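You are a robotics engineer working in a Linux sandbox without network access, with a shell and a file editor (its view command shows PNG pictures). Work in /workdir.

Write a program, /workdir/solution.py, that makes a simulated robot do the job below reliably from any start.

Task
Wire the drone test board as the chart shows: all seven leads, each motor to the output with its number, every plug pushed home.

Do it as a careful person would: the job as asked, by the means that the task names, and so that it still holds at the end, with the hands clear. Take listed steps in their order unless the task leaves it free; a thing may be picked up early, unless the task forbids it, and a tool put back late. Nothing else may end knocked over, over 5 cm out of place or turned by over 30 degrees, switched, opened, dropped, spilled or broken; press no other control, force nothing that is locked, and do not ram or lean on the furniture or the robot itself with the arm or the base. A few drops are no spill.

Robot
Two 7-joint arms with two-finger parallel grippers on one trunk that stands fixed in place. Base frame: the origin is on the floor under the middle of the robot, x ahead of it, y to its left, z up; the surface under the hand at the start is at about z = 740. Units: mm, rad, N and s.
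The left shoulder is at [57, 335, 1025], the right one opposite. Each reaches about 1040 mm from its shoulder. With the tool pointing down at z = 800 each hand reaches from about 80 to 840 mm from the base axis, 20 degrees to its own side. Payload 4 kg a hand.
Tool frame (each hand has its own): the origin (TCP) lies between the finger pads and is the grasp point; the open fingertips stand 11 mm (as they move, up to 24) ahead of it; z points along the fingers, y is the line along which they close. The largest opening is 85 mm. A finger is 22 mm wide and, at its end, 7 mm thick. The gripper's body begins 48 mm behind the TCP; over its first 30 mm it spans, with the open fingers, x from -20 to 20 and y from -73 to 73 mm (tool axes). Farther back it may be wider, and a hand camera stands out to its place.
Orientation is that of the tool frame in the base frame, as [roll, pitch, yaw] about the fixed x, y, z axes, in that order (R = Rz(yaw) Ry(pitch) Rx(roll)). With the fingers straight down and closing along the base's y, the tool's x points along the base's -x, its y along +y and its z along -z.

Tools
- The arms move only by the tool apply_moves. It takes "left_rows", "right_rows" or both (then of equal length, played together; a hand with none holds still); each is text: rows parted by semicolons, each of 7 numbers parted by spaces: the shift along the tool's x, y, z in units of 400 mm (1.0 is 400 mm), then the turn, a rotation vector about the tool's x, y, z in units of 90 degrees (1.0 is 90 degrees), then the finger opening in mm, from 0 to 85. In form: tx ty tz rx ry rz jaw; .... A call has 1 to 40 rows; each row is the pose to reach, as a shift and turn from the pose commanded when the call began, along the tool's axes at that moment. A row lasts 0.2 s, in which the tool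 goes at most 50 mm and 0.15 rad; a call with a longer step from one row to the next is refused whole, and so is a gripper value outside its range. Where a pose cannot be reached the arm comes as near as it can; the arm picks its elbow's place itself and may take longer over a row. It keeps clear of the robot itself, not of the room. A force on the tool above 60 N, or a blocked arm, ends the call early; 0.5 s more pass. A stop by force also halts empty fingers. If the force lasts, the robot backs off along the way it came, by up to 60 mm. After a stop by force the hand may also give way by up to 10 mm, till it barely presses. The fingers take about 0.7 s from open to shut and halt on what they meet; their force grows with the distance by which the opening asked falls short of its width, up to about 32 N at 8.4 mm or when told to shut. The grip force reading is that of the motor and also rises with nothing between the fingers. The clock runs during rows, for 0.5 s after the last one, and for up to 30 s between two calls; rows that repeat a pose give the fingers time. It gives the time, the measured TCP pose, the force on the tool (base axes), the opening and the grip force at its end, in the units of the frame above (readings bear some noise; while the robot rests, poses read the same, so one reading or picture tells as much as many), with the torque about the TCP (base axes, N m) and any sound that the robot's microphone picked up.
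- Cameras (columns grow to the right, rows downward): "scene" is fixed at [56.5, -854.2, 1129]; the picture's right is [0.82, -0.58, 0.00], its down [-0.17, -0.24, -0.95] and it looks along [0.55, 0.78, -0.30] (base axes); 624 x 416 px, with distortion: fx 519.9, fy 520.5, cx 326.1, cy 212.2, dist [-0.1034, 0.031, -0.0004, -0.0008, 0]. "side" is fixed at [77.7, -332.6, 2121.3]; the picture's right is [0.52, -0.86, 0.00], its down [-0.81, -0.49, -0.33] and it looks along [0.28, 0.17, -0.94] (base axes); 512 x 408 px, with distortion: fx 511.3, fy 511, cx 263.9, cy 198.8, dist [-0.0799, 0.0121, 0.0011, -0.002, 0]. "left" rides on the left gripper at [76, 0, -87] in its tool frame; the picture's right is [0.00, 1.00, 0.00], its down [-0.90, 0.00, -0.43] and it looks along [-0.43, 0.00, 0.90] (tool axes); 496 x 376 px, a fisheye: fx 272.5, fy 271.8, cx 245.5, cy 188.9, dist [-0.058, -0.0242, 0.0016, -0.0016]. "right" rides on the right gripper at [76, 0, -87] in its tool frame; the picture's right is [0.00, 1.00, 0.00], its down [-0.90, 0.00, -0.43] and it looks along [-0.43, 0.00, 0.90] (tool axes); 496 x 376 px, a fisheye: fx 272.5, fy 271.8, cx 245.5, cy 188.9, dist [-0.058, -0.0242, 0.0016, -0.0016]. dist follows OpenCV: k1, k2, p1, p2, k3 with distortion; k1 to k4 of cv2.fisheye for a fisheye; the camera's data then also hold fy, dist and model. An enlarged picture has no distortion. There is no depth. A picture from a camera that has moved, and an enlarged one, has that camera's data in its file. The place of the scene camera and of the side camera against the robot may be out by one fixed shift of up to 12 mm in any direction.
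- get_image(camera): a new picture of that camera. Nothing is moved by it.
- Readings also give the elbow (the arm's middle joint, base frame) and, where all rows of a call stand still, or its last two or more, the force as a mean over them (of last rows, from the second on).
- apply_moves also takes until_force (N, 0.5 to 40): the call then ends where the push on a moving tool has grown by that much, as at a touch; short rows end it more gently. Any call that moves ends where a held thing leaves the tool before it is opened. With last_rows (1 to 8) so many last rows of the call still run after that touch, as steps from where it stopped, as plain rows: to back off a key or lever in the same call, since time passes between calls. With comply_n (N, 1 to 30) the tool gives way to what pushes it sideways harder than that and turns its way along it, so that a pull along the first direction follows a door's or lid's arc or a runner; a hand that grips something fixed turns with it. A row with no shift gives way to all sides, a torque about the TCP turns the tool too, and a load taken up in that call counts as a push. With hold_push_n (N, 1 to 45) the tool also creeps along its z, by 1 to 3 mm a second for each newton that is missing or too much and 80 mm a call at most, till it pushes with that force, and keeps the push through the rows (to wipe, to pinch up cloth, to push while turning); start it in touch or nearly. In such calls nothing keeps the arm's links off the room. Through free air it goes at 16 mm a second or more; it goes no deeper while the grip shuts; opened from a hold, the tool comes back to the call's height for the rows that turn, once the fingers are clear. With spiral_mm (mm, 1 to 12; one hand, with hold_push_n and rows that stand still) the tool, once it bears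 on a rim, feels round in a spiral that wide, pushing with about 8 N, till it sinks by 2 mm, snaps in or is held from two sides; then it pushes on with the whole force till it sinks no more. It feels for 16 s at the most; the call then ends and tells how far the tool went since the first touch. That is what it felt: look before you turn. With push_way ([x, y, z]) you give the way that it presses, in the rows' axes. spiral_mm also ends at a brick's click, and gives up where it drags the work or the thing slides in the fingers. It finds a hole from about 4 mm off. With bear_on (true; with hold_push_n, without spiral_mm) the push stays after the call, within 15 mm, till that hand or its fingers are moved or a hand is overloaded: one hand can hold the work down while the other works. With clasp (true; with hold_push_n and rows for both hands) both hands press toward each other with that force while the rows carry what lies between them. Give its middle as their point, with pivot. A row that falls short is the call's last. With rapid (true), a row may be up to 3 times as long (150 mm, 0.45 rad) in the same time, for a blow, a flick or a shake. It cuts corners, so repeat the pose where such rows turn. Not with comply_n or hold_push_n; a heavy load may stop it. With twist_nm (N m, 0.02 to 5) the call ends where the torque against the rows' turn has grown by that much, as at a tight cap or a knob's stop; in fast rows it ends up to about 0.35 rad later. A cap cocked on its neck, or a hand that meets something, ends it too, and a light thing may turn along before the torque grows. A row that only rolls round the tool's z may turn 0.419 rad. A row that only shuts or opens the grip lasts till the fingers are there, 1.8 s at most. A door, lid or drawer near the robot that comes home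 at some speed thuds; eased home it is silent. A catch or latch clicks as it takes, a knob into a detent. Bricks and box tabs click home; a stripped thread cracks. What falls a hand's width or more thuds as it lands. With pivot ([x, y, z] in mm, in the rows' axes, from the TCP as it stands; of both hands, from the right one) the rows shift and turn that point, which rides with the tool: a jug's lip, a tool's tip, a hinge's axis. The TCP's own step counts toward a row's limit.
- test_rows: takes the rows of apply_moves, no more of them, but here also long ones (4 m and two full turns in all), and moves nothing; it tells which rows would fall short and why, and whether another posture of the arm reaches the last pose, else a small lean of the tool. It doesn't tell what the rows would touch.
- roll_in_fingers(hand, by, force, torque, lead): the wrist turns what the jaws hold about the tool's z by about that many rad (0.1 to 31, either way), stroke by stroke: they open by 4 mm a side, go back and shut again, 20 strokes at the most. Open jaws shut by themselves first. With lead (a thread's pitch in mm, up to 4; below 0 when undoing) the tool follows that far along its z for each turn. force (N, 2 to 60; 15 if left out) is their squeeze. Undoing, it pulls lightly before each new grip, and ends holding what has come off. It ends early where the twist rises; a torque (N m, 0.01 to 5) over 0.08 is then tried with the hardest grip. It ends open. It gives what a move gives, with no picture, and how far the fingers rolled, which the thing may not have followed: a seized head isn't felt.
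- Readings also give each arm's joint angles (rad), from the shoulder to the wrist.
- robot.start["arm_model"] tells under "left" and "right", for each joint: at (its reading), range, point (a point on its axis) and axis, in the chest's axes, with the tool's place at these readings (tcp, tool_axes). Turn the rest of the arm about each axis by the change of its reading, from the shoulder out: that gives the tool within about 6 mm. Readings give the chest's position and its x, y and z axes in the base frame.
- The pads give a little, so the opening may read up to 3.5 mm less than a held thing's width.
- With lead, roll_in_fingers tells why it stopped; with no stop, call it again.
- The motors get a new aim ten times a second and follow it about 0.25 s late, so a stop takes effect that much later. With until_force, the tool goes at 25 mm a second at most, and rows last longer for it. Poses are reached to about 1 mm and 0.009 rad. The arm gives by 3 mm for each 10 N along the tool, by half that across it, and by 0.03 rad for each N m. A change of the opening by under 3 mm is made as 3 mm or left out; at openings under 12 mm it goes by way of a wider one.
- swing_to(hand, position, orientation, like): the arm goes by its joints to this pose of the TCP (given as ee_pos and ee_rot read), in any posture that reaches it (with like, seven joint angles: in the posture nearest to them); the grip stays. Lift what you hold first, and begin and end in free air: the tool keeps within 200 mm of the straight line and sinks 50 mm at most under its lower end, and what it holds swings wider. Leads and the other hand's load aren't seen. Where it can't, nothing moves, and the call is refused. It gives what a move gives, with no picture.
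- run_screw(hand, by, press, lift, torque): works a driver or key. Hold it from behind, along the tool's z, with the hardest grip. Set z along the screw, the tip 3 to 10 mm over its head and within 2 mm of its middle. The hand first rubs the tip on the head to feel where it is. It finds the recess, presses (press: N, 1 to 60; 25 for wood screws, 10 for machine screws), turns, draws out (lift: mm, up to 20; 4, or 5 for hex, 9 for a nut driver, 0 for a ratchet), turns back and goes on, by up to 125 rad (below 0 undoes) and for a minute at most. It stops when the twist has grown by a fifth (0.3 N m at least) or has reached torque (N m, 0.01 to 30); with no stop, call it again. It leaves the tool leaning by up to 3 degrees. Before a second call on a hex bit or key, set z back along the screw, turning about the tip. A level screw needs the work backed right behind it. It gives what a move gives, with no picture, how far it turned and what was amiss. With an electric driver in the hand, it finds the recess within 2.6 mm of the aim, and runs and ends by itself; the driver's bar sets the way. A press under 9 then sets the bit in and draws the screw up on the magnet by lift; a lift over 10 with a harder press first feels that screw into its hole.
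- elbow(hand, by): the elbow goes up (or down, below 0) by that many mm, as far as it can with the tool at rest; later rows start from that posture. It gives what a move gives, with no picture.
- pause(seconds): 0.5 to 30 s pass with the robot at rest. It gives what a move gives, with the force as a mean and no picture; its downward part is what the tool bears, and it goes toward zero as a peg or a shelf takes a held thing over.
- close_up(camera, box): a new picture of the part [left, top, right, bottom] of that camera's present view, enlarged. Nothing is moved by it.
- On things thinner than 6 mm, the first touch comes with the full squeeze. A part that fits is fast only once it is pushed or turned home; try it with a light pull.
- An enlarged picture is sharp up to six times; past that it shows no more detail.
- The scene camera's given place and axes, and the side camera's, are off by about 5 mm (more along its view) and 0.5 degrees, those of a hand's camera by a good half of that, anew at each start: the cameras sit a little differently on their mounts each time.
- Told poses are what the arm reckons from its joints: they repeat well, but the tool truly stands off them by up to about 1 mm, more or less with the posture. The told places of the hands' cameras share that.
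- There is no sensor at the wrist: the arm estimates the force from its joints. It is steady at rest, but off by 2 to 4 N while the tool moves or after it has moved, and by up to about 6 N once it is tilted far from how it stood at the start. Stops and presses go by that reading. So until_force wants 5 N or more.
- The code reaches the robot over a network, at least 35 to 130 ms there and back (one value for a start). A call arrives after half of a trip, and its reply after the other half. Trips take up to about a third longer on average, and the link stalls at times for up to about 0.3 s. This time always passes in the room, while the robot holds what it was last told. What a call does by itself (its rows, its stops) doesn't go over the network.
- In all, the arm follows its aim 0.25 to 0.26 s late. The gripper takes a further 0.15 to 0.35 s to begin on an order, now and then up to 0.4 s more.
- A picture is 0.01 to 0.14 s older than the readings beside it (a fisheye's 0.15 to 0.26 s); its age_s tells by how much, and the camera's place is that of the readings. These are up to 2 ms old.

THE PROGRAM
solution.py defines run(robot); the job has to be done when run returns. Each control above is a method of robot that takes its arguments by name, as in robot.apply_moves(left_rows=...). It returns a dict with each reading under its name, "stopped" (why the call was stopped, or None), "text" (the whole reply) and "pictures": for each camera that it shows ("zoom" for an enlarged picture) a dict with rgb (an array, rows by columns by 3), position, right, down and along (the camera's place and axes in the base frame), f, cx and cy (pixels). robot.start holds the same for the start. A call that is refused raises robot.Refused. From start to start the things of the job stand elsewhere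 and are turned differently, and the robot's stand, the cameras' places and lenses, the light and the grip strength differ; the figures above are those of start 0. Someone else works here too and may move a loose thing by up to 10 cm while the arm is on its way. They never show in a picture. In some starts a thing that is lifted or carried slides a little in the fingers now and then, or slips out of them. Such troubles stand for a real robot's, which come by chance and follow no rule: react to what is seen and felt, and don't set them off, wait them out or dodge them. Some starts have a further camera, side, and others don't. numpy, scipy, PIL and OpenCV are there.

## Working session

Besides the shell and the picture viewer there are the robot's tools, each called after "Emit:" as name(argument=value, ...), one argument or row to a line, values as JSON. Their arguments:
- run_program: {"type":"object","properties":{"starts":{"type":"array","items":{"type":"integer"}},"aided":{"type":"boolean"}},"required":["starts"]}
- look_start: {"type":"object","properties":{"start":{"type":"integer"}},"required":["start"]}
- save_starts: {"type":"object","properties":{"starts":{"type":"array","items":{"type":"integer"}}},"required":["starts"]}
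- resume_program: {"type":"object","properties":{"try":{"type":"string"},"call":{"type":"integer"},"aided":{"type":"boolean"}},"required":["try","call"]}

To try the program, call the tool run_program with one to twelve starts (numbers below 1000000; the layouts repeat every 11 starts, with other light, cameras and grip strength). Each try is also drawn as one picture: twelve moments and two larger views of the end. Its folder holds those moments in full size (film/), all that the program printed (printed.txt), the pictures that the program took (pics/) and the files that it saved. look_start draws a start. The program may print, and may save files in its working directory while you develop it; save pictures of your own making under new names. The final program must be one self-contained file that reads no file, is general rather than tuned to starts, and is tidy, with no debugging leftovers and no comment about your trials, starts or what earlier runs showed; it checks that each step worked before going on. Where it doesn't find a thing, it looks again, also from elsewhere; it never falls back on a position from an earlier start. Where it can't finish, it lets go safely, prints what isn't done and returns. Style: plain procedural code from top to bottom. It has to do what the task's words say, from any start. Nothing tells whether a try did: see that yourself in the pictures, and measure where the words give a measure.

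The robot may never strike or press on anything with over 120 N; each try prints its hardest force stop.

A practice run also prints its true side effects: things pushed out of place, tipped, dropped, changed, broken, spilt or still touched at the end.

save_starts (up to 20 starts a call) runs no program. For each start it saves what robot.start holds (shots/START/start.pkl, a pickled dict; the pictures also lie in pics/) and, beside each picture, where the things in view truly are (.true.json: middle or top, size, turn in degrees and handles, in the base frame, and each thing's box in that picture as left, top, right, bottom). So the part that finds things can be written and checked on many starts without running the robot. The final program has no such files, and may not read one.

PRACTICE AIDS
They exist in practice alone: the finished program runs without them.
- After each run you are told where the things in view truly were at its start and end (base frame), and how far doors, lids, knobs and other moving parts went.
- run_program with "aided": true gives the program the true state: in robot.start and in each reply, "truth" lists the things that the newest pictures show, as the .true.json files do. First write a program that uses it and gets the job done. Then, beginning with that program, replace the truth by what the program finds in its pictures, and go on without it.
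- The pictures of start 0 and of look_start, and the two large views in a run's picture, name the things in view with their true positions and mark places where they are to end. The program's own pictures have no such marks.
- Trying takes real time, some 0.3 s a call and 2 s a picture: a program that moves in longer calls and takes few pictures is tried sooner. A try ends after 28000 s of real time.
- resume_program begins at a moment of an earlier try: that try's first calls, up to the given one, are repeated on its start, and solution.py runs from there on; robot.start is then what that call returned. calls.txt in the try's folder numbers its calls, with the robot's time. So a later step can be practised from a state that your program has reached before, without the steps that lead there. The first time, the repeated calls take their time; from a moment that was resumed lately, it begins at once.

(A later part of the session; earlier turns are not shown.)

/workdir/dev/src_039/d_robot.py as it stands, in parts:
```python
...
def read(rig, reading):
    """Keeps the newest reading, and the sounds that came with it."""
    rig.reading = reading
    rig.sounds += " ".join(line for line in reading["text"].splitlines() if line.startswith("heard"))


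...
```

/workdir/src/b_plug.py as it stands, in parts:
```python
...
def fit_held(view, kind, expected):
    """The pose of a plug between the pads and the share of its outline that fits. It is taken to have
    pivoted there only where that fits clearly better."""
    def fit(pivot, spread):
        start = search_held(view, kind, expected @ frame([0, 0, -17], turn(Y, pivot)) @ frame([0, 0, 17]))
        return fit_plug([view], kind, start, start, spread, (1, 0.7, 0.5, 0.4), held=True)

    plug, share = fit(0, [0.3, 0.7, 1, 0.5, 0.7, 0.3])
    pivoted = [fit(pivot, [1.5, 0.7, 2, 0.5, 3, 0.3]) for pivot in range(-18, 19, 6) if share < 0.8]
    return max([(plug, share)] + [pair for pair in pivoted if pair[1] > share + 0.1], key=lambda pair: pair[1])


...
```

```bash
cd /workdir; sed -n 371,730p src/e_task.py
```

```text
    check_held(rig, hand)
    turn_down(rig, holder)


def turn_down(rig, hand):
    """If this hand holds its plug upward, turns it down again, while the other hand follows with the other plug."""
    if not points_down(rig, hand):
        other = OTHER[hand]
        goal = side_by_side(rig, other)[0]
        move(rig, {hand: [shifted(showing_pose(rig, hand), -20 * Z)], other: [shifted(between(tool(rig, other), goal, 0.5), 20 * Z)]},
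             settle=0)
        set_elbow(rig, hand, 82)
        move(rig, {hand: [passage(rig, hand), side_by_side(rig, hand)[0]], other: [goal, goal]}, settle=0)


def let_hang(rig, hand):
    """This hand lets its plug go, slanting down, while the other hand takes over holding the lead up."""
    holder = OTHER[hand]
    set_elbow(rig, holder, 97)
    midway = passage(rig, holder)
    lowering = [frame([STRIP_X + 5, SIDE[hand] * y, rig.table + z], facing(hand) @ turn(Y, -lean))
                for y, z, lean in ((170, 225, 0), (150, 185, 25), (95, 205, 45))]
    move(rig, {holder: [shifted(between(tool(rig, holder), midway, 0.5), 20 * X), midway, showing_pose(rig, holder)],
               hand: lowering})
    set_jaw(rig, hand, 60)
    rig.grip[hand] = None
    move(rig, {hand: [lowering[-1] @ frame([0, 0, -70])]}, settle=0)


def put_down(rig, hand):
    """Lays the lead that hangs from this hand out beside the board, trailing it away from the table's edge."""
    if not points_down(rig, hand):
        move(rig, {hand: [showing_pose(rig, hand), passage(rig, hand), in_front(rig, hand)]}, step=30, settle=0)
    lane = frame([450, rig.board[1, 3] + SIDE[hand] * 370, rig.table], turn(Z, SIDE[hand] * 10))
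    path = [within_reach(hand, lane @ frame([run, 0, height], turn(Z, 180) @ DOWN))
            for run, height in ((100, 340), (110, 280), (190, 230), (250, 140), (270, 45))]
    corner = frame([STRIP_X + 40, SIDE[hand] * 300, rig.table + 345], facing(hand))
    move(rig, {hand: [corner, between(corner, path[0], 0.5), path[0]]}, step=25, ease=5)
    wait(rig, 8)
    with suppress(Trouble):
        move(rig, {hand: path[1:]}, step=20)
    withdraw(rig, hand)


# ---------------------------------------------------------------- plugging in

def over(rig, hand, socket, height):
    """The tool's pose that holds its plug straight over a socket, the tip that high above it."""
    return shifted(socket, (PLUGS[rig.kind[hand]]["nose"] + height) * Z) @ inverse(rig.held[hand])


def side_by_side(rig, hand):
    """The poses through which a hand goes from the hand-over till it stands beside the other, its plug turned as its socket."""
    swing = 0 if is_across(rig.kind[hand]) else SIDE[hand] * 90
    return [grasp_pose(frame([x, SIDE[hand] * 88, rig.table + z], turn(Z, share * swing) @ facing(hand)))
            for x, z, share in ((460, 170, 0), (475, 210, 0.5), (510, 240, 1))]


def press(rig, hand, socket):
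    """Pushes the held plug straight into a socket, step by step, and eases off. Tells whether it snapped, and the gap left."""
    def tip():
        return carry(tool(rig, hand) @ rig.held[hand], [0, 0, PLUGS[rig.kind[hand]]["nose"]])

    def go(goal):
        play(rig, {hand: aim}, {hand: [between(aim, goal, 0.5), goal]})
        return tool(rig, hand) if rig.reading["stopped"] else goal

    move(rig, {hand: [over(rig, hand, socket, 1.5)]}, step=5)
    aim, idle, felt = tool(rig, hand), force(rig, hand), False
    note(rig, "above", tip=tip() - socket[:3, 3])
    shift = (socket[:3, 3] - tip()) * [0.5, 0.5, 1] - 8 * Z
    snaps = rig.sounds.count("snap")
    for _ in range(18):
        tilt = rotvec(socket[:3, :3] @ (tool(rig, hand) @ rig.held[hand])[:3, :3].T)
        lever = carry(aim @ rig.held[hand], [0, 0, PLUGS[rig.kind[hand]]["nose"]])
        aim = go(frame(lever + shift, Rotation.from_rotvec(0.6 * np.clip(tilt, -0.03, 0.03)).as_matrix()) @ frame(-lever) @ aim)
        push = force(rig, hand) - idle
        note(rig, "push", tip=tip() - socket[:3, 3], force=push, tilt=np.degrees(tilt))
        if rig.sounds.count("snap") > snaps or push[2] > 38 or rig.reading["stopped"]:
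            break
        if push[2] > 9 and tip()[2] > socket[2, 3] - 3.2 and not felt:
            play(rig, {hand: aim}, {hand: [aim] * 3}, hold_push_n=12, spiral_mm=4,
                 push_way=[float(v) for v in aim[:3, :3].T @ -Z])
            aim, felt, push = tool(rig, hand), True, force(rig, hand) - idle
            note(rig, "spiral", tip=tip() - socket[:3, 3], force=push)
        shift = 0.2 * push * [1, 1, 0] - 4.5 * Z
    go(tool(rig, hand))
    note(rig, "eased", tip=tip() - socket[:3, 3], force=force(rig, hand) - idle, grip=rig.reading[hand + "_finger_force"])
    return rig.sounds.count("snap") > snaps, (tool(rig, hand) @ rig.held[hand])[2, 3] - socket[2, 3]


def pull_out(rig, hand):
    """Draws the held plug straight out of its socket."""
    move(rig, {hand: [shifted(tool(rig, hand), 50 * Z)]}, step=5, settle=3)


def push_in(rig, hand):
    """Pushes the plug that this hand holds over its socket home, lets it go and draws back."""
    name = rig.socket[hand]
    set_elbow(rig, hand, 80)
    for lean in (0, 4, -4):
        socket = socket_pose(rig.board, name)
        move(rig, {hand: [over(rig, hand, socket, 12)]}, step=25, settle=2)
        view = look(rig, hand, socket[:3, 3] + 25 * Z, 40)
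        plug_in_hand(rig, hand, view)
        if rig.grip[hand] != "good":
            raise Trouble("the plug has slid in the fingers")
        seen, share = board_in_view(view, rig.board, [name], np.array([0.65, 0.65, 0.7, 0.1, 0.1, 0.3]), (1.5, 1, 0.6, 0.4))
        note(rig, "socket", view, name, seen, share=share, off=socket_pose(seen, name)[:3, 3] - socket[:3, 3])
        if share > 0.6:
            socket = socket_pose(seen, name)
        snapped, gap = press(rig, hand, socket @ frame([0, 0, 0], turn(Y, lean)))
        if snapped and gap > 2.1 and rig.redone.count(name) < 2:
            rig.redone.append(name)
            pull_out(rig, hand)
            raise Trouble(f"something keeps the plug {gap:.0f} mm off {name}")
        if snapped:
            break
    else:
        move(rig, {hand: [over(rig, hand, socket_pose(rig.board, name), 12)]}, step=10)
        rig.grip[hand] = "poor"
        raise Trouble(f"the plug did not snap into {name}")
    rig.seated.add(name)
    rig.grip[hand] = None
    set_jaw(rig, hand, grip_width(rig, hand) + 14)
    at = tool(rig, hand)
    move(rig, {hand: [at @ frame([0, 0, -45]), shifted(at @ frame([0, 0, -130]), 50 * Z)]}, settle=0)
    move(rig, {hand: [rest_pose(hand)]}, settle=0)
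    note(rig, "seated " + name)


def plug_first(rig, hand):
    """Both hands carry the lead to the board; this one plugs its end in while the other waits at the side."""
    move(rig, {hand: side_by_side(rig, hand) for hand in HANDS})
    for each in HANDS:
        set_elbow(rig, each, 75)
        check_held(rig, each)
        if rig.grip[each] != "good":
            raise Trouble("a plug has slid in the fingers")
    waiter = OTHER[hand]
    socket = socket_pose(rig.board, rig.socket[hand])
    aside = frame(socket[:3, 3] + [-25, SIDE[waiter] * 170, 0], socket_pose(rig.board, rig.socket[waiter])[:3, :3])
    move(rig, {hand: [over(rig, hand, socket, OVER_LEADS)], waiter: [over(rig, waiter, aside, OVER_LEADS)]}, settle=0)
    move(rig, {hand: [over(rig, hand, socket, 45)], waiter: [over(rig, waiter, aside, 60)]}, settle=0)
    push_in(rig, hand)


def plug_second(rig, hand):
    """Lifts the lead's second plug over the leads that are in place, and plugs it in."""
    move(rig, {hand: [over(rig, hand, socket_pose(rig.board, rig.socket[hand]), 90)]}, settle=0)
    push_in(rig, hand)


def unplug(rig, hand):
    """Pulls this hand's plug out again in the plugging grip, so that the lead's other end can be taken up anew."""
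    name = rig.socket[hand]
    socket = socket_pose(rig.board, name)
    rig.held[hand] = PLUGGING_GRIP
    rig.jaw[hand] = grip_width(rig, hand) + 14
    move(rig, {hand: [shifted(grasp_pose(socket, 130), 50 * Z)]}, settle=0)
    set_elbow(rig, hand, 80)
    move(rig, {hand: [grasp_pose(socket, 45), grasp_pose(socket, 15)]}, step=25)
    move(rig, {hand: [grasp_pose(socket)]}, step=8, until_force=12)
    rig.held[hand] = inverse(tool(rig, hand)) @ socket
    if set_jaw(rig, hand, 0) < 2:
        rig.seated.discard(name)
    if not on_plug(rig, hand):
        raise Trouble(f"the fingers missed the plug in {name}")
    rig.grip[hand] = "good"
    rig.seated.discard(name)
    pull_out(rig, hand)
    check_held(rig, hand)
    raise_lead(rig, hand)


def in_front(rig, hand):
    """Where a plugging grip holds a lead up in front of the board, plug down."""
    return grasp_pose(frame([STRIP_X + 20, SIDE[hand] * 40, rig.table + 330], facing(hand)))


def raise_lead(rig, hand):
    """Lifts the lead that hangs from a plugging grip clear of the board, brings it to the front and turns the plug up."""
    at = tool(rig, hand)
    if points_down(rig, hand):
        set_elbow(rig, hand, 90)
        move(rig, {hand: [within_reach(hand, shifted(at, (rig.table + 400 - at[2, 3]) * Z)), in_front(rig, hand)]}, step=25, settle=0)
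        set_elbow(rig, hand, 95)
    move(rig, {hand: [passage(rig, hand)] * int(at[2, 2] < 0.4) + [showing_pose(rig, hand)]}, step=25, settle=0)


# ---------------------------------------------------------------- the job

def holders(rig):
    """The hands that still hold something; a grip whose opening has changed counts as poor."""
    for hand in HANDS:
        if rig.grip[hand] and opening(rig, hand) < 2:
            rig.grip[hand] = None
        elif rig.grip[hand] == "good" and not on_plug(rig, hand):
            rig.grip[hand] = "poor"
    return [hand for hand in HANDS if rig.grip[hand]]


def regroup(rig, pair):
    """After a mishap, brings the hands to where the next step can begin; if stuck, puts the lead down."""
    wait(rig, 1)
    holding = holders(rig)
    for hand in HANDS:
        if hand not in holding:
            withdraw(rig, hand)
    if len(holding) == 2:
        for hand in HANDS:
            turn_down(rig, hand)
        if tool(rig, holding[0])[0, 3] > 490 and tool(rig, holding[1])[0, 3] > 490:
            move(rig, {hand: [shifted(tool(rig, hand), (rig.table + 275 - tool(rig, hand)[2, 3]) * Z),
                              *side_by_side(rig, hand)[::-1]] for hand in HANDS}, step=30)
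        if rig.stuck >= 3:
            let_hang(rig, min(holding, key=lambda hand: rig.grip[hand] == "good"))
            regroup(rig, pair)
    elif holding and rig.seated & set(pair):
        hand, = holding
        move(rig, {hand: [shifted(tool(rig, hand), 30 * Z)]}, step=10)
        if rig.stuck >= 2 or rig.grip[hand] != "good":
            withdraw(rig, hand)
    elif holding:
        hand, = holding
        at = tool(rig, hand)
        if apart(at, showing_pose(rig, hand))[0] > 150 and rig.grip[hand] == "flat":
            move(rig, {hand: [within_reach(hand, shifted(at, (rig.table + 350 - at[2, 3]) * Z))]}, step=25, settle=0)
            bring_round(rig, hand)
        elif rig.grip[hand] != "flat":
            raise_lead(rig, hand)
        if rig.stuck >= 3:
            put_down(rig, hand)
            rig.stuck = 0


def next_step(rig, pair):
    """Does what comes next for a lead, by what the hands hold and what is plugged in."""
    holding = holders(rig)
    done = [hand for hand in HANDS if rig.socket[hand] in rig.seated]
    unfit = [hand for hand in holding if rig.grip[hand] != "good"]
    if done and unfit:
        raise Trouble("the plug has slid in the fingers")
    if done and holding:
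        plug_second(rig, holding[0])
    elif done:
        unplug(rig, done[0])
    elif not holding:
        pick_up(rig)
    elif len(holding) == 1:
        take_hanging(rig, OTHER[holding[0]])
    elif unfit:
        let_hang(rig, min(unfit, key=lambda hand: (opening(rig, hand) > 7, rig.grip[hand] != "flat")))
    else:
        plug_first(rig, next(hand for hand in HANDS if rig.socket[hand] == pair[0]))


def wire_lead(rig, pair):
    """Works at one connection till both plugs are home, or till too much has gone wrong."""
    second = "left" if SOCKETS[pair[1]][2] >= 0 else "right"
    rig.socket = {OTHER[second]: pair[0], second: pair[1]}
    rig.kind = {hand: SOCKETS[name][0] for hand, name in rig.socket.items()}
    rig.lead, rig.stuck, rig.visited, rig.missed = SOCKETS[pair[0]][0], 0, [], []
    mishaps, troubled = 0, False
    while mishaps < 14 and rig.stuck < 8 and pair in unfinished(rig):
        state = None
        try:
            if troubled:
                regroup(rig, pair)
            troubled, state = False, (holders(rig), len(rig.seated))
            next_step(rig, pair)
            rig.stuck = 0
        except Trouble as trouble:
            print(f"{pair[0]} to {pair[1]}: {str(trouble).split(';')[0]}")
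            note(rig, "TROUBLE " + str(trouble), grip=rig.grip, stuck=rig.stuck)
            mishaps, troubled = mishaps + 1, True
            rig.stuck = rig.stuck + 1 if state in (None, (holders(rig), len(rig.seated))) else 0
    if troubled:
        let_go(rig, pair)


def let_go(rig, pair):
    """Puts down whatever the hands hold and takes them clear."""
    rig.stuck = 3
    for _ in range(2):
        try:
            return regroup(rig, pair)
        except Trouble as trouble:
            print(f"while letting go: {trouble}")
    for hand in holders(rig):
        with suppress(Trouble):
            at = tool(rig, hand)
            aside = [frame([600, rig.board[1, 3] + SIDE[hand] * 370, z], at[:3, :3]) for z in (at[2, 3], rig.table + 90)]
            move(rig, {hand: aside}, step=20, until_force=10)
        with suppress(Trouble):
            withdraw(rig, hand)


def check_plugs(rig):
    """Looks from several sides at the plugs that went home. Those that show from none count as out again."""
    shares = {name: [] for name in rig.seated}
    for hand in HANDS:
        for axes in (DOWN @ turn(Y, -LEAN), facing(hand) @ turn(Y, -15), DOWN):
            with suppress(Trouble):
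                move(rig, {hand: [aimed_at(rig, hand, carry(rig.board, [0, SIDE[hand] * 60, 20]), axes, 330)]}, settle=3)
                for name in (name for name in shares if SIDE[hand] * SOCKETS[name][2] >= 0):
                    socket = socket_pose(rig.board, name)
                    view = look(rig, hand, middle(socket), 40)
                    plug, share = fit_plug([view], SOCKETS[name][0], socket, socket, [0.7, 0.7, 0.5, 1, 1, 1], (1.5, 1, 0.8))
                    note(rig, "inspect", view, SOCKETS[name][0], plug, name=name, share=share)
                    shares[name].append(share)
        with suppress(Trouble):
            withdraw(rig, hand)
    for name, seen in shares.items():
        if len(seen) > 1 and max(seen) < 0.33:
            print(f"the plug in {name} has come out")
            rig.seated.discard(name)


def unfinished(rig):
    return [pair for pair in CHART if not rig.seated >= set(pair)]


def start_up(robot):
    rig = SimpleNamespace(robot=robot, reading=robot.start, sounds="", seated=set(), redone=[], board=None, table=740.0,
                          jaw=dict.fromkeys(HANDS, 85), grip=dict.fromkeys(HANDS), held=dict.fromkeys(HANDS),
                          offset=dict.fromkeys(HANDS, np.zeros(3)), mount=dict.fromkeys(HANDS, np.eye(4)), lens={}, seat={})
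    for hand in HANDS:
        rig.lens[hand] = look(rig, hand)
        rig.seat[hand] = inverse(tool(rig, hand)) @ rig.lens[hand]["told"]
    return rig


def run(robot):
    rig = start_up(robot)
    for _ in range(3):
        try:
            for hand in HANDS:
                take_posture(rig, hand)
            measure_board(rig)
            break
        except Trouble as trouble:
            print(trouble)
    failures = dict.fromkeys(CHART, 0)
    for _ in range(2 * len(CHART) if rig.board is not None else 0):
        pair = min(unfinished(rig), key=failures.get, default=None)
        if pair is None or failures[pair] > 1:
            break
        wire_lead(rig, pair)
        failures[pair] += pair in unfinished(rig)
        if "pop" in rig.sounds or not unfinished(rig):
            rig.sounds = ""
            check_plugs(rig)
    missing = [f"{a} to {b}" for a, b in unfinished(rig)]
    print("Not done: " + ", ".join(missing) if missing else "All seven leads are plugged in.")
```

```bash
cd /workdir; grep -n "held=True" -B6 -A4 dev/src_036/b_plug.py dev/src_036/e_task.py | sed -n 1,80p; diff -r dev/src_039 src; cat dev/lan.py dev/press.py | head -60
```

```text
dev/src_036/b_plug.py-195-        values = fit_to_edges(gaps, weights, values, spread, reach / 4)
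dev/src_036/b_plug.py-196-    return pose_of(values), float(np.mean((abs(gaps(values)) < 0.22) * np.minimum(2 * weights, 1)))
dev/src_036/b_plug.py-197-
dev/src_036/b_plug.py-198-
dev/src_036/b_plug.py-199-def search_held(view, kind, expected):
dev/src_036/b_plug.py-200-    """The pose near an expected one, slid between the pads, whose outline lies best on edges."""
dev/src_036/b_plug.py:201:    points, tangents = plug_outline(view, kind, expected, held=True)
dev/src_036/b_plug.py-202-    scale = view["focal"][0] / np.linalg.norm(middle(expected) - view["pose"][:3, 3])
dev/src_036/b_plug.py-203-    soft = cv2.GaussianBlur(16 * np.sqrt(view["rgb"]), (0, 0), 0.35 * scale)
dev/src_036/b_plug.py-204-    way = unit(project(view, carry(expected, points + 0.2 * tangents)) - project(view, carry(expected, points)))
dev/src_036/b_plug.py-205-    shifts = np.mgrid[0:1, -2.4:2.5:0.3, -13:13.1:0.3].reshape(3, -1).T
--
dev/src_036/e_task.py-272-
dev/src_036/e_task.py-273-
dev/src_036/e_task.py-274-def plug_in_hand(rig, hand, view):
dev/src_036/e_task.py-275-    """Measures anew how a hand holds its plug, which may have slid between the pads."""
dev/src_036/e_task.py-276-    at = view["told"] @ inverse(rig.seat[hand])
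dev/src_036/e_task.py-277-    rough = search_held(view, rig.kind[hand], at @ rig.held[hand])
dev/src_036/e_task.py:278:    plug, share = fit_plug([view], rig.kind[hand], rough, rough, [0.15, 0.7, 1, 0.5, 0.15, 0.3], (1, 0.7, 0.5, 0.4), held=True)
dev/src_036/e_task.py-279-    note(rig, "held", view, rig.kind[hand], plug, share=share, moved=inverse(at @ rig.held[hand]) @ plug, grip=inverse(at @ PLUGGING_GRIP) @ plug)
dev/src_036/e_task.py-280-    rig.held[hand] = inverse(at) @ plug
dev/src_036/e_task.py-281-    slide = (inverse(PLUGGING_GRIP) @ rig.held[hand])[2, 3]
dev/src_036/e_task.py-282-    rig.grip[hand] = "good" if share > 0.25 and -3.5 < slide < 8 else "poor"
diff -r dev/src_039/b_plug.py src/b_plug.py
49c49
<         "blue": [block((0, 7.9, 11.8), (nose - 2.3, 7.9, 11.8), (nose, 4.4, 9.4))],
---
>         "blue": [block((0, 7.9, 11.8), (nose - 2.3, 7.9, 11.8), (nose, 2.9, 9.0))],
import sys,re,numpy as np
name=sys.argv[1]
for f in sys.argv[2:]:
    cur=None; H=[]
    for l in open(f):
        m=re.search(r'^n(\d+).* held (.*?) at .*share=(\S+).*grip=\[([^]]*)\]',l)
        if m: g=np.array(m.group(4).split(),float); held=(m.group(1),m.group(3),g); H.append((m.group(2),g[4]))
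        m=re.search(r' socket (.*?) share=(\S+)',l)
        if m: cur=[] if m.group(1)==name else None; sp=''
        if cur is None: continue
        if ' spiral ' in l: sp='S'
        m=re.search(r' push tip=\[([^]]*)\] force=\[([^]]*)\]',l)
        if m: cur.append(np.array(m.group(1).split()+m.group(2).split(),float))
        if ' eased ' in l and cur:
            k=max(cur,key=lambda c:c[5]); print(f[5:8]+f[14:17].strip('/lo'),held[0],'x%.1f y%.1f z%.1f piv %.1f'%(*held[2][:3],held[2][4]),sp,'| F',k[3:].round().astype(int),'tip',k[:2].round(1),'z',' '.join('%.1f'%c[2] for c in cur)); cur=None
import sys,re,numpy as np
D={}
for f in sys.argv[1:]:
    cur=None
    for l in open(f):
        m=re.search(r' socket (.*?) share',l)
        if m: name=m.group(1); cur=[]; 
        m=re.search(r' push tip=\[([^]]*)\] force=\[([^]]*)\]',l)
        if m and cur is not None: cur.append((float(m.group(1).split()[2]),float(m.group(2).split()[2])))
        if ' eased ' in l and cur: D.setdefault(name,[]).append((max(c[1] for c in cur),f.split('/')[1])); cur=None
for k,v in D.items():
    v.sort(); print(k,len(v),'median %.0f'%v[len(v)//2][0],[(round(a),b[:3]+b[9:]) for a,b in v[-4:]])
```

```bash
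cd /workdir; python3 - <<'E'
import re
p='src/b_plug.py'; s=open(p).read()
s=s.replace("plug, share = fit(0, [0.3, 0.7, 1, 0.5, 0.7, 0.3])","plug, share = fit(0, [0.15, 0.7, 1, 0.5, 0.15, 0.3])")
s=s.replace("pair[1] > share + 0.1]","pair[1] > share + 0.15]")
open(p,'w').write(s)
E
./build.sh; cp -r src dev/src_040
```

```text
(no output)
```

Emit:
run_program(
  starts=[149,150,151,152,153,154,155,156,157,158,159],
)

```text
start 149: the program ran to its end; ended at 1083 s after 652 calls; force stops 0; side effects: none; picture: runs/040_start149/film.png
truly, at the start (base frame, mm): red power lead middle [645.0, 238.0, 743.0]; yellow power plug middle [505.0, 204.0, 745.0], turned -73.0 degrees; yellow power plug middle [788.0, 257.0, 745.0], turned -86.0 degrees; red power lead middle [557.0, -303.0, 743.0]; yellow power plug middle [413.0, -304.0, 745.0], turned -90.0 degrees; yellow power plug middle [701.0, -302.0, 745.0], turned -90.0 degrees; red power lead middle [576.0, 240.0, 746.0]; yellow power plug middle [433.0, 253.0, 745.0], turned -90.0 degrees; yellow power plug middle [715.0, 205.0, 746.0], turned -109.0 degrees; red power lead middle [675.0, -354.0, 743.0]; yellow power plug middle [531.0, -340.0, 745.0], turned -95.0 degrees; yellow power plug middle [818.0, -367.0, 745.0], turned -95.0 degrees; black barrel lead middle [657.0, 305.0, 743.0]; black barrel plug middle [517.0, 273.0, 745.0], turned -77.0 degrees; black barrel plug middle [797.0, 338.0, 745.0], turned -77.0 degrees; blue network lead middle [680.0, -420.0, 744.0]
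truly, at the end (base frame, mm): red power lead middle [589.0, -142.0, 857.0]; yellow power plug middle [615.0, -106.0, 789.0], turned 90.0 degrees; yellow power plug middle [551.0, -178.0, 789.0], turned 90.0 degrees; red power lead middle [669.0, -140.0, 866.0]; yellow power plug middle [659.0, -178.0, 789.0], turned 90.0 degrees; yellow power plug middle [659.0, -106.0, 789.0], turned 90.0 degrees; red power lead middle [680.0, 48.0, 860.0]; yellow power plug middle [659.0, 78.0, 789.0], turned 90.0 degrees; yellow power plug middle [659.0, 6.0, 789.0], turned 90.0 degrees; red power lead middle [576.0, 42.0, 864.0]; yellow power plug middle [615.0, 6.0, 789.0], turned 90.0 degrees; yellow power plug middle [551.0, 78.0, 789.0], turned 90.0 degrees; black barrel lead middle [604.0, -52.0, 866.0]; black barrel plug middle [553.0, -50.0, 789.0], turned 90.0 degrees; black barrel plug middle [637.0, -50.0, 789.0], turned 90.0 degrees; blue network lead middle [582.0, 34.0, 865.0]
OUT 3 to MOTOR 3: a plug has slid in the fingers
All seven leads are plugged in.

start 150: the program ran to its end; ended at 991 s after 618 calls; force stops 0; side effects: none; picture: runs/040_start150/film.png
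truly, at the start (base frame, mm): red power lead middle [632.0, 176.0, 743.0]; yellow power plug middle [488.0, 174.0, 745.0], turned -84.0 degrees; yellow power plug middle [775.0, 163.0, 745.0], turned -98.0 degrees; red power lead middle [659.0, -321.0, 743.0]; yellow power plug middle [521.0, -281.0, 745.0], turned -103.0 degrees; yellow power plug middle [798.0, -360.0, 745.0], turned -102.0 degrees; red power lead middle [597.0, 213.0, 743.0]; yellow power plug middle [453.0, 215.0, 745.0], turned -91.0 degrees; yellow power plug middle [741.0, 210.0, 745.0], turned -91.0 degrees; red power lead middle [646.0, -339.0, 746.0]; yellow power plug middle [510.0, -383.0, 745.0], turned -78.0 degrees; yellow power plug middle [770.0, -268.0, 746.0], turned -53.0 degrees; black barrel lead middle [667.0, 318.0, 743.0]; black barrel plug middle [526.0, 287.0, 745.0], turned -75.0 degrees; black barrel plug middle [807.0, 347.0, 745.0], turned -78.0 degrees; blue network lead middle [629.0, -439.0, 744.0]
truly, at the end (base frame, mm): red power lead middle [593.0, 41.0, 864.0]; yellow power plug middle [551.0, 78.0, 789.0], turned 90.0 degrees; yellow power plug middle [615.0, 6.0, 789.0], turned 90.0 degrees; red power lead middle [588.0, -138.0, 865.0]; yellow power plug middle [551.0, -178.0, 789.0], turned 90.0 degrees; yellow power plug middle [615.0, -106.0, 789.0], turned 90.0 degrees; red power lead middle [669.0, -144.0, 865.0]; yellow power plug middle [659.0, -106.0, 789.0], turned 90.0 degrees; yellow power plug middle [659.0, -178.0, 789.0], turned 90.0 degrees; red power lead middle [663.0, 47.0, 867.0]; yellow power plug middle [659.0, 6.0, 789.0], turned 90.0 degrees; yellow power plug middle [659.0, 78.0, 789.0], turned 90.0 degrees; black barrel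 lead middle [603.0, -52.0, 867.0]; black barrel plug middle [553.0, -50.0, 789.0], turned 90.0 degrees; black barrel plug middle [637.0, -50.0, 789.0], turned 90.0 degrees; blue network lead middle [579.0, 38.0, 865.0]
All seven leads are plugged in.

start 151: the program ran to its end; ended at 1062 s after 636 calls; force stops 0; side effects: none; picture: runs/040_start151/film.png
truly, at the start (base frame, mm): red power lead middle [668.0, 195.0, 745.0]; yellow power plug middle [525.0, 203.0, 746.0], turned -99.0 degrees; yellow power plug middle [812.0, 198.0, 745.0], turned -89.0 degrees; red power lead middle [593.0, -276.0, 744.0]; yellow power plug middle [451.0, -254.0, 745.0], turned -99.0 degrees; yellow power plug middle [736.0, -294.0, 748.0], turned -97.0 degrees; red power lead middle [593.0, 201.0, 743.0]; yellow power plug middle [457.0, 156.0, 745.0], turned -78.0 degrees; yellow power plug middle [727.0, 255.0, 745.0], turned -70.0 degrees; red power lead middle [671.0, -299.0, 743.0]; yellow power plug middle [528.0, -290.0, 745.0], turned -88.0 degrees; yellow power plug middle [812.0, -329.0, 745.0], turned -105.0 degrees; black barrel lead middle [650.0, 347.0, 743.0]; black barrel plug middle [511.0, 383.0, 745.0], turned -106.0 degrees; black barrel plug middle [788.0, 305.0, 745.0], turned -111.0 degrees; blue network lead middle [636.0, -388.0, 744.0]
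truly, at the end (base frame, mm): red power lead middle [589.0, 39.0, 866.0]; yellow power plug middle [615.0, 6.0, 789.0], turned 90.0 degrees; yellow power plug middle [551.0, 78.0, 789.0], turned 90.0 degrees; red power lead middle [588.0, -138.0, 865.0]; yellow power plug middle [551.0, -178.0, 789.0], turned 90.0 degrees; yellow power plug middle [615.0, -106.0, 789.0], turned 90.0 degrees; red power lead middle [672.0, 46.0, 865.0]; yellow power plug middle [659.0, 78.0, 789.0], turned 90.0 degrees; yellow power plug middle [659.0, 6.0, 789.0], turned 90.0 degrees; red power lead middle [667.0, -140.0, 867.0]; yellow power plug middle [659.0, -178.0, 789.0], turned 90.0 degrees; yellow power plug middle [659.0, -106.0, 789.0], turned 90.0 degrees; black barrel lead middle [603.0, -52.0, 866.0]; black barrel plug middle [553.0, -50.0, 789.0], turned 90.0 degrees; black barrel plug middle [637.0, -50.0, 789.0], turned 90.0 degrees; blue network lead middle [579.0, 38.0, 865.0]
OUT 2 to MOTOR 2: stopped in row 1 (left hand): the held thing left the tool
All seven leads are plugged in.

start 152: the program ran to its end; ended at 1016 s after 620 calls; force stops 0; side effects: none; picture: runs/040_start152/film.png
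truly, at the start (base frame, mm): red power lead middle [564.0, 193.0, 743.0]; yellow power plug middle [420.0, 203.0, 745.0], turned -94.0 degrees; yellow power plug middle [708.0, 183.0, 745.0], turned -94.0 degrees; red power lead middle [643.0, -325.0, 743.0]; yellow power plug middle [500.0, -309.0, 745.0], turned -97.0 degrees; yellow power plug middle [787.0, -342.0, 745.0], turned -96.0 degrees; red power lead middle [634.0, 213.0, 743.0]; yellow power plug middle [490.0, 218.0, 745.0], turned -92.0 degrees; yellow power plug middle [778.0, 208.0, 745.0], turned -92.0 degrees; red power lead middle [580.0, -350.0, 743.0]; yellow power plug middle [436.0, -348.0, 745.0], turned -91.0 degrees; yellow power plug middle [724.0, -353.0, 745.0], turned -91.0 degrees; black barrel lead middle [697.0, 292.0, 743.0]; black barrel plug middle [553.0, 293.0, 745.0], turned -90.0 degrees; black barrel plug middle [840.0, 291.0, 745.0], turned -90.0 degrees; blue network lead middle [647.0, -426.0, 744.0]
truly, at the end (base frame, mm): red power lead middle [674.0, 46.0, 864.0]; yellow power plug middle [659.0, 78.0, 789.0], turned 90.0 degrees; yellow power plug middle [659.0, 6.0, 789.0], turned 90.0 degrees; red power lead middle [559.0, 38.0, 846.0]; yellow power plug middle [615.0, 6.0, 789.0], turned 90.0 degrees; yellow power plug middle [551.0, 78.0, 789.0], turned 90.0 degrees; red power lead middle [588.0, -140.0, 857.0]; yellow power plug middle [615.0, -106.0, 789.0], turned 90.0 degrees; yellow power plug middle [551.0, -178.0, 789.0], turned 90.0 degrees; red power lead middle [668.0, -141.0, 867.0]; yellow power plug middle [659.0, -178.0, 789.0], turned 90.0 degrees; yellow power plug middle [659.0, -106.0, 789.0], turned 90.0 degrees; black barrel lead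 middle [604.0, -53.0, 866.0]; black barrel plug middle [553.0, -50.0, 789.0], turned 90.0 degrees; black barrel plug middle [637.0, -50.0, 789.0], turned 90.0 degrees; blue network lead middle [583.0, 33.0, 865.0]
All seven leads are plugged in.

start 153: the program ran to its end; ended at 1036 s after 624 calls; force stops 0; side effects: none; picture: runs/040_start153/film.png
truly, at the start (base frame, mm): red power lead middle [558.0, 186.0, 743.0]; yellow power plug middle [415.0, 165.0, 745.0], turned -82.0 degrees; yellow power plug middle [701.0, 206.0, 745.0], turned -82.0 degrees; red power lead middle [571.0, -273.0, 743.0]; yellow power plug middle [428.0, -263.0, 745.0], turned -94.0 degrees; yellow power plug middle [715.0, -284.0, 745.0], turned -94.0 degrees; red power lead middle [625.0, 241.0, 743.0]; yellow power plug middle [481.0, 246.0, 745.0], turned -92.0 degrees; yellow power plug middle [769.0, 235.0, 745.0], turned -92.0 degrees; red power lead middle [630.0, -328.0, 745.0]; yellow power plug middle [493.0, -371.0, 745.0], turned -71.0 degrees; yellow power plug middle [770.0, -293.0, 745.0], turned -78.0 degrees; black barrel lead middle [582.0, 291.0, 743.0]; black barrel plug middle [438.0, 289.0, 745.0], turned -89.0 degrees; black barrel plug middle [726.0, 293.0, 745.0], turned -89.0 degrees; blue network lead middle [629.0, -333.0, 744.0]
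truly, at the end (base frame, mm): red power lead middle [674.0, 45.0, 864.0]; yellow power plug middle [659.0, 78.0, 789.0], turned 90.0 degrees; yellow power plug middle [659.0, 6.0, 789.0], turned 90.0 degrees; red power lead middle [562.0, 40.0, 846.0]; yellow power plug middle [615.0, 6.0, 789.0], turned 90.0 degrees; yellow power plug middle [551.0, 78.0, 789.0], turned 90.0 degrees; red power lead middle [667.0, -145.0, 866.0]; yellow power plug middle [659.0, -106.0, 789.0], turned 90.0 degrees; yellow power plug middle [659.0, -178.0, 789.0], turned 90.0 degrees; red power lead middle [586.0, -137.0, 865.0]; yellow power plug middle [551.0, -178.0, 789.0], turned 90.0 degrees; yellow power plug middle [615.0, -106.0, 789.0], turned 90.0 degrees; black barrel lead middle [603.0, -54.0, 866.0]; black barrel plug middle [553.0, -50.0, 789.0], turned 90.0 degrees; black barrel plug middle [637.0, -50.0, 789.0], turned 90.0 degrees; blue network lead middle [582.0, 34.0, 865.0]
All seven leads are plugged in.

start 154: the program ran to its end; ended at 996 s after 621 calls; force stops 0; side effects: none; picture: runs/040_start154/film.png
truly, at the start (base frame, mm): red power lead middle [605.0, 208.0, 745.0]; yellow power plug middle [461.0, 210.0, 745.0], turned -92.0 degrees; yellow power plug middle [749.0, 209.0, 746.0], turned -89.0 degrees; red power lead middle [558.0, -275.0, 743.0]; yellow power plug middle [414.0, -281.0, 745.0], turned -88.0 degrees; yellow power plug middle [701.0, -270.0, 745.0], turned -88.0 degrees; red power lead middle [666.0, 208.0, 743.0]; yellow power plug middle [533.0, 262.0, 745.0], turned -111.0 degrees; yellow power plug middle [799.0, 153.0, 745.0], turned -112.0 degrees; red power lead middle [583.0,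 -324.0, 743.0]; yellow power plug middle [439.0, -327.0, 745.0], turned -89.0 degrees; yellow power plug middle [727.0, -322.0, 745.0], turned -89.0 degrees; black barrel lead middle [611.0, 283.0, 743.0]; black barrel plug middle [468.0, 290.0, 745.0], turned -93.0 degrees; black barrel plug middle [755.0, 277.0, 745.0], turned -93.0 degrees; blue network lead middle [624.0, -417.0, 744.0]
truly, at the end (base frame, mm): red power lead middle [585.0, -142.0, 854.0]; yellow power plug middle [615.0, -106.0, 789.0], turned 90.0 degrees; yellow power plug middle [551.0, -178.0, 789.0], turned 90.0 degrees; red power lead middle [667.0, -141.0, 867.0]; yellow power plug middle [659.0, -178.0, 789.0], turned 90.0 degrees; yellow power plug middle [659.0, -106.0, 789.0], turned 90.0 degrees; red power lead middle [591.0, 40.0, 865.0]; yellow power plug middle [551.0, 78.0, 789.0], turned 90.0 degrees; yellow power plug middle [615.0, 6.0, 789.0], turned 90.0 degrees; red power lead middle [661.0, 46.0, 867.0]; yellow power plug middle [659.0, 6.0, 789.0], turned 90.0 degrees; yellow power plug middle [659.0, 78.0, 789.0], turned 90.0 degrees; black barrel lead middle [604.0, -52.0, 866.0]; black barrel plug middle [553.0, -50.0, 789.0], turned 90.0 degrees; black barrel plug middle [637.0, -50.0, 789.0], turned 90.0 degrees; blue network lead middle [581.0, 36.0, 865.0]
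All seven leads are plugged in.

start 155: the program ran to its end; ended at 998 s after 622 calls; force stops 0; side effects: none; picture: runs/040_start155/film.png
truly, at the start (base frame, mm): red power lead middle [601.0, 167.0, 743.0]; yellow power plug middle [457.0, 182.0, 745.0], turned -96.0 degrees; yellow power plug middle [744.0, 153.0, 745.0], turned -96.0 degrees; red power lead middle [692.0, -321.0, 746.0]; yellow power plug middle [549.0, -303.0, 746.0], turned -98.0 degrees; yellow power plug middle [835.0, -332.0, 745.0], turned -92.0 degrees; red power lead middle [602.0, 245.0, 743.0]; yellow power plug middle [458.0, 252.0, 745.0], turned -93.0 degrees; yellow power plug middle [746.0, 238.0, 745.0], turned -93.0 degrees; red power lead middle [658.0, -321.0, 743.0]; yellow power plug middle [521.0, -364.0, 745.0], turned -78.0 degrees; yellow power plug middle [791.0, -265.0, 745.0], turned -67.0 degrees; black barrel lead middle [679.0, 307.0, 743.0]; black barrel plug middle [535.0, 317.0, 745.0], turned -94.0 degrees; black barrel plug middle [822.0, 298.0, 745.0], turned -94.0 degrees; blue network lead middle [587.0, -395.0, 744.0]
truly, at the end (base frame, mm): red power lead middle [593.0, 40.0, 864.0]; yellow power plug middle [551.0, 78.0, 789.0], turned 90.0 degrees; yellow power plug middle [615.0, 6.0, 789.0], turned 90.0 degrees; red power lead middle [662.0, 48.0, 866.0]; yellow power plug middle [659.0, 6.0, 789.0], turned 90.0 degrees; yellow power plug middle [659.0, 78.0, 789.0], turned 90.0 degrees; red power lead middle [589.0, -139.0, 856.0]; yellow power plug middle [615.0, -106.0, 789.0], turned 90.0 degrees; yellow power plug middle [551.0, -178.0, 789.0], turned 90.0 degrees; red power lead middle [666.0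, -140.0, 867.0]; yellow power plug middle [659.0, -178.0, 789.0], turned 90.0 degrees; yellow power plug middle [659.0, -106.0, 789.0], turned 90.0 degrees; black barrel lead middle [603.0, -53.0, 866.0]; black barrel plug middle [553.0, -50.0, 789.0], turned 90.0 degrees; black barrel plug middle [637.0, -50.0, 789.0], turned 90.0 degrees; blue network lead middle [579.0, 38.0, 865.0]
All seven leads are plugged in.

start 156: the program ran to its end; ended at 1087 s after 652 calls; force stops 0; side effects: none; picture: runs/040_start156/film.png
truly, at the start (base frame, mm): red power lead middle [577.0, 186.0, 743.0]; yellow power plug middle [434.0, 168.0, 745.0], turned -83.0 degrees; yellow power plug middle [720.0, 204.0, 745.0], turned -83.0 degrees; red power lead middle [665.0, -270.0, 743.0]; yellow power plug middle [521.0, -272.0, 745.0], turned -89.0 degrees; yellow power plug middle [809.0, -269.0, 745.0], turned -89.0 degrees; red power lead middle [682.0, 261.0, 743.0]; yellow power plug middle [538.0, 253.0, 745.0], turned -87.0 degrees; yellow power plug middle [826.0, 268.0, 745.0], turned -87.0 degrees; red power lead middle [697.0, -349.0, 743.0]; yellow power plug middle [554.0, -368.0, 745.0], turned -83.0 degrees; yellow power plug middle [840.0, -331.0, 745.0], turned -83.0 degrees; black barrel lead middle [573.0, 342.0, 743.0]; black barrel plug middle [439.0, 392.0, 745.0], turned -108.0 degrees; black barrel plug middle [708.0, 293.0, 745.0], turned -107.0 degrees; blue network lead middle [594.0, -316.0, 744.0]
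truly, at the end (base frame, mm): red power lead middle [593.0, 40.0, 864.0]; yellow power plug middle [551.0, 78.0, 789.0], turned 90.0 degrees; yellow power plug middle [615.0, 6.0, 789.0], turned 90.0 degrees; red power lead middle [666.0, 42.0, 867.0]; yellow power plug middle [659.0, 6.0, 789.0], turned 90.0 degrees; yellow power plug middle [659.0, 78.0, 789.0], turned 90.0 degrees; red power lead middle [667.0, -144.0, 866.0]; yellow power plug middle [659.0, -106.0, 789.0], turned 90.0 degrees; yellow power plug middle [659.0, -178.0, 789.0], turned 90.0 degrees; red power lead middle [588.0, -140.0, 866.0]; yellow power plug middle [551.0, -178.0, 789.0], turned 90.0 degrees; yellow power plug middle [615.0, -106.0, 789.0], turned 90.0 degrees; black barrel lead middle [604.0, -52.0, 866.0]; black barrel plug middle [553.0, -50.0, 789.0], turned 90.0 degrees; black barrel plug middle [637.0, -50.0, 789.0], turned 91.0 degrees; blue network lead middle [579.0, 38.0, 865.0]
OUT 4 to MOTOR 4: stopped in row 3 (right hand): the held thing left the tool
All seven leads are plugged in.

start 157: the program ran to its end; ended at 1030 s after 627 calls; force stops 0; side effects: none; picture: runs/040_start157/film.png
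truly, at the start (base frame, mm): red power lead middle [655.0, 216.0, 743.0]; yellow power plug middle [516.0, 180.0, 745.0], turned -75.0 degrees; yellow power plug middle [795.0, 253.0, 745.0], turned -75.0 degrees; red power lead middle [578.0, -279.0, 743.0]; yellow power plug middle [435.0, -296.0, 745.0], turned -83.0 degrees; yellow power plug middle [721.0, -261.0, 745.0], turned -83.0 degrees; red power lead middle [665.0, 286.0, 744.0]; yellow power plug middle [525.0, 253.0, 746.0], turned -74.0 degrees; yellow power plug middle [806.0, 315.0, 745.0], turned -78.0 degrees; red power lead middle [548.0, -342.0, 743.0]; yellow power plug middle [405.0, -356.0, 745.0], turned -84.0 degrees; yellow power plug middle [691.0, -328.0, 745.0], turned -84.0 degrees; black barrel lead middle [569.0, 219.0, 743.0]; black barrel plug middle [425.0, 221.0, 745.0], turned -91.0 degrees; black barrel plug middle [712.0, 214.0, 746.0], turned -95.0 degrees; blue network lead middle [680.0, -396.0, 744.0]
truly, at the end (base frame, mm): red power lead middle [671.0, -140.0, 865.0]; yellow power plug middle [659.0, -106.0, 789.0], turned 90.0 degrees; yellow power plug middle [659.0, -178.0, 789.0], turned 90.0 degrees; red power lead middle [559.0, 38.0, 845.0]; yellow power plug middle [615.0, 6.0, 789.0], turned 90.0 degrees; yellow power plug middle [551.0, 78.0, 789.0], turned 90.0 degrees; red power lead middle [589.0, -138.0, 857.0]; yellow power plug middle [615.0, -106.0, 789.0], turned 90.0 degrees; yellow power plug middle [551.0, -178.0, 789.0], turned 90.0 degrees; red power lead middle [662.0, 48.0, 867.0]; yellow power plug middle [659.0, 6.0, 789.0], turned 90.0 degrees; yellow power plug middle [659.0, 78.0, 789.0], turned 90.0 degrees; black barrel lead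 middle [604.0, -52.0, 866.0]; black barrel plug middle [553.0, -50.0, 789.0], turned 90.0 degrees; black barrel plug middle [637.0, -50.0, 789.0], turned 90.0 degrees; blue network lead middle [582.0, 34.0, 865.0]
OUT 4 to MOTOR 4: stopped in row 2 (left hand): the held thing left the tool
All seven leads are plugged in.

start 158: the program ran to its end; ended at 1032 s after 621 calls; force stops 0; side effects: none; picture: runs/040_start158/film.png
truly, at the start (base frame, mm): red power lead middle [548.0, 176.0, 743.0]; yellow power plug middle [404.0, 186.0, 745.0], turned -94.0 degrees; yellow power plug middle [691.0, 166.0, 745.0], turned -94.0 degrees; red power lead middle [646.0, -308.0, 743.0]; yellow power plug middle [507.0, -269.0, 745.0], turned -106.0 degrees; yellow power plug middle [785.0, -347.0, 745.0], turned -106.0 degrees; red power lead middle [567.0, 238.0, 743.0]; yellow power plug middle [423.0, 230.0, 745.0], turned -87.0 degrees; yellow power plug middle [711.0, 245.0, 745.0], turned -87.0 degrees; red power lead middle [554.0, -345.0, 743.0]; yellow power plug middle [410.0, -345.0, 745.0], turned -90.0 degrees; yellow power plug middle [698.0, -345.0, 745.0], turned -90.0 degrees; black barrel lead middle [567.0, 288.0, 743.0]; black barrel plug middle [423.0, 286.0, 745.0], turned -89.0 degrees; black barrel plug middle [711.0, 291.0, 745.0], turned -89.0 degrees; blue network lead middle [674.0, -434.0, 744.0]
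truly, at the end (base frame, mm): red power lead middle [589.0, -142.0, 858.0]; yellow power plug middle [615.0, -106.0, 789.0], turned 90.0 degrees; yellow power plug middle [551.0, -178.0, 789.0], turned 90.0 degrees; red power lead middle [577.0, 42.0, 864.0]; yellow power plug middle [615.0, 6.0, 789.0], turned 90.0 degrees; yellow power plug middle [551.0, 78.0, 789.0], turned 90.0 degrees; red power lead middle [672.0, 44.0, 865.0]; yellow power plug middle [659.0, 78.0, 789.0], turned 90.0 degrees; yellow power plug middle [659.0, 6.0, 789.0], turned 90.0 degrees; red power lead middle [669.0, -144.0, 866.0]; yellow power plug middle [659.0, -178.0, 789.0], turned 90.0 degrees; yellow power plug middle [659.0, -106.0, 789.0], turned 90.0 degrees; black barrel lead middle [603.0, -52.0, 866.0]; black barrel plug middle [553.0, -50.0, 789.0], turned 90.0 degrees; black barrel plug middle [637.0, -50.0, 789.0], turned 90.0 degrees; blue network lead middle [582.0, 34.0, 865.0]
All seven leads are plugged in.

start 159: the program ran to its end; ended at 1023 s after 622 calls; force stops 0; side effects: none; picture: runs/040_start159/film.png
truly, at the start (base frame, mm): red power lead middle [575.0, 179.0, 743.0]; yellow power plug middle [431.0, 173.0, 745.0], turned -88.0 degrees; yellow power plug middle [719.0, 185.0, 745.0], turned -88.0 degrees; red power lead middle [630.0, -283.0, 743.0]; yellow power plug middle [488.0, -307.0, 745.0], turned -80.0 degrees; yellow power plug middle [772.0, -259.0, 745.0], turned -80.0 degrees; red power lead middle [647.0, 275.0, 743.0]; yellow power plug middle [503.0, 269.0, 745.0], turned -88.0 degrees; yellow power plug middle [791.0, 281.0, 745.0], turned -88.0 degrees; red power lead middle [678.0, -371.0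, 743.0]; yellow power plug middle [534.0, -376.0, 745.0], turned -88.0 degrees; yellow power plug middle [822.0, -367.0, 745.0], turned -88.0 degrees; black barrel lead middle [552.0, 289.0, 743.0]; black barrel plug middle [409.0, 280.0, 745.0], turned -86.0 degrees; black barrel plug middle [695.0, 298.0, 745.0], turned -86.0 degrees; blue network lead middle [690.0, -422.0, 744.0]
truly, at the end (base frame, mm): red power lead middle [673.0, -140.0, 864.0]; yellow power plug middle [659.0, -106.0, 789.0], turned 90.0 degrees; yellow power plug middle [659.0, -178.0, 789.0], turned 90.0 degrees; red power lead middle [563.0, 39.0, 845.0]; yellow power plug middle [615.0, 6.0, 789.0], turned 90.0 degrees; yellow power plug middle [551.0, 78.0, 789.0], turned 90.0 degrees; red power lead middle [588.0, -139.0, 857.0]; yellow power plug middle [615.0, -106.0, 789.0], turned 90.0 degrees; yellow power plug middle [551.0, -178.0, 789.0], turned 90.0 degrees; red power lead middle [665.0, 43.0, 867.0]; yellow power plug middle [659.0, 6.0, 789.0], turned 90.0 degrees; yellow power plug middle [659.0, 78.0, 789.0], turned 90.0 degrees; black barrel lead middle [604.0, -53.0, 866.0]; black barrel plug middle [553.0, -50.0, 789.0], turned 89.0 degrees; black barrel plug middle [637.0, -50.0, 789.0], turned 90.0 degrees; blue network lead middle [582.0, 33.0, 865.0]
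All seven leads are plugged in.
```

```bash
cd /workdir; python3 dev/press.py runs/040_*/log.txt; python3 dev/lan.py LAN runs/040_*/log.txt; grep TROUBLE runs/040_*/log.txt | cut -c1-220; grep -h ">>" runs/040_*/log.txt | sed 's/[0-9.-]\+/N/g' | sort | uniq -c | sort -rn | head -20
```

```text
OUT 1 11 median 24 [(24, '040151'), (24, '040153'), (24, '040155'), (24, '040156')]
MOTOR 1 11 median 23 [(24, '040151'), (24, '040150'), (24, '040157'), (27, '040153')]
OUT 3 11 median 21 [(22, '040152'), (22, '040154'), (24, '040153'), (28, '040156')]
MOTOR 3 11 median 22 [(22, '040151'), (22, '040152'), (22, '040156'), (25, '040153')]
hub 12 V 11 median 15 [(16, '040158'), (16, '040149'), (16, '040151'), (17, '040159')]
computer 12 V 11 median 15 [(15, '040154'), (15, '040157'), (16, '040151'), (16, '040158')]
OUT 4 11 median 24 [(25, '040159'), (25, '040154'), (25, '040156'), (33, '040153')]
MOTOR 4 11 median 22 [(22, '040149'), (22, '040151'), (23, '040154'), (24, '040159')]
OUT 2 11 median 22 [(24, '040157'), (24, '040152'), (24, '040153'), (24, '040159')]
MOTOR 2 11 median 21 [(22, '040151'), (22, '040155'), (24, '040152'), (26, '040154')]
USB 11 median 16 [(16, '040157'), (17, '040156'), (17, '040153'), (17, '040154')]
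CAMERA 11 median 14 [(15, '040154'), (16, '040156'), (16, '040157'), (16, '040158')]
LAN 11 median 14 [(14, '040158'), (14, '040157'), (15, '040154'), (17, '040151')]
SCANNER 11 median 14 [(16, '040155'), (16, '040159'), (18, '040152'), (19, '040158')]
040149 136 x0.1 y-0.2 z0.4 piv -0.1  | F [-3 -1 13] tip [-0.9  0.2] z -4.7 -7.5 -8.7 -12.9
040150 130 x0.9 y-0.6 z0.9 piv 0.1  | F [-2 -2 12] tip [0.4 0.5] z -4.7 -7.7 -8.9 -13.0
040151 131 x0.6 y-0.6 z0.7 piv -0.1  | F [-3 -2 17] tip [0.7 0. ] z -4.8 -8.3 -9.3 -10.3 -14.4
040152 130 x0.2 y0.2 z0.3 piv -0.2  | F [-2 -2 12] tip [-0.4 -0. ] z -4.1 -7.5 -8.1 -12.0
040153 130 x-0.3 y1.4 z0.9 piv -0.3  | F [ 0 -2 14] tip [-0.   0.2] z -4.3 -7.3 -8.7 -13.5
040154 130 x-0.2 y1.2 z0.8 piv -0.4  | F [-4 -2 15] tip [-0.7 -0. ] z -4.5 -7.5 -8.4 -13.2
040155 130 x-0.1 y1.0 z0.2 piv -0.2  | F [-2 -1 14] tip [-0.3  0. ] z -4.3 -7.5 -8.5 -12.8
040156 136 x0.3 y0.3 z1.3 piv -0.1  | F [-1  0 13] tip [0.4 0.4] z -4.4 -7.6 -8.7 -13.6
040157 130 x0.4 y0.7 z0.3 piv -0.3  | F [-4 -3 14] tip [-0.6  0.2] z -4.5 -7.0 -8.1 -12.9
040158 131 x0.8 y0.5 z0.9 piv -0.1  | F [ 0 -2 14] tip [0.  0.2] z -5.1 -8.0 -9.6 -13.9
040159 130 x-0.1 y-0.2 z0.8 piv -0.1  | F [ 0  0 12] tip [0.5 0. ] z -5.0 -7.8 -9.2 -13.3
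runs/040_start149/log.txt:t=286.5 c=151 TROUBLE a plug has slid in the fingers grip={'left': 'poor', 'right': 'good'} stuck=0
runs/040_start151/log.txt:t=625.1 c=345 TROUBLE stopped in row 1 (left hand): the held thing left the tool; the commanded pose is now the measured one grip={'left': 'flat', 'right': None} stuck=0
runs/040_start156/log.txt:t=545.2 c=304 TROUBLE stopped in row 3 (right hand): the held thing left the tool; the commanded pose is now the measured one grip={'left': 'good', 'right': 'good'} stuck=0
runs/040_start157/log.txt:t=460.1 c=263 TROUBLE stopped in row 2 (left hand): the held thing left the tool; the commanded pose is now the measured one grip={'left': 'flat', 'right': None} stuck=0
    154      >> heard: snap
     20      >> the right tool went since the first touch: [N, N, N]
     14      >> the left tool went since the first touch: [N, N, N]
     14      >> stopped in row N (right hand): it sank and bears again, or is held from two sides; the commanded pose is now the measured one
     12      >> stopped in row N (left hand): it sank and bears again, or is held from two sides; the commanded pose is now the measured one
      3      >> stopped in row N (left hand): the held thing left the tool; the commanded pose is now the measured one
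      1      >> stopped in row N (right hand): the held thing left the tool; the commanded pose is now the measured one
```

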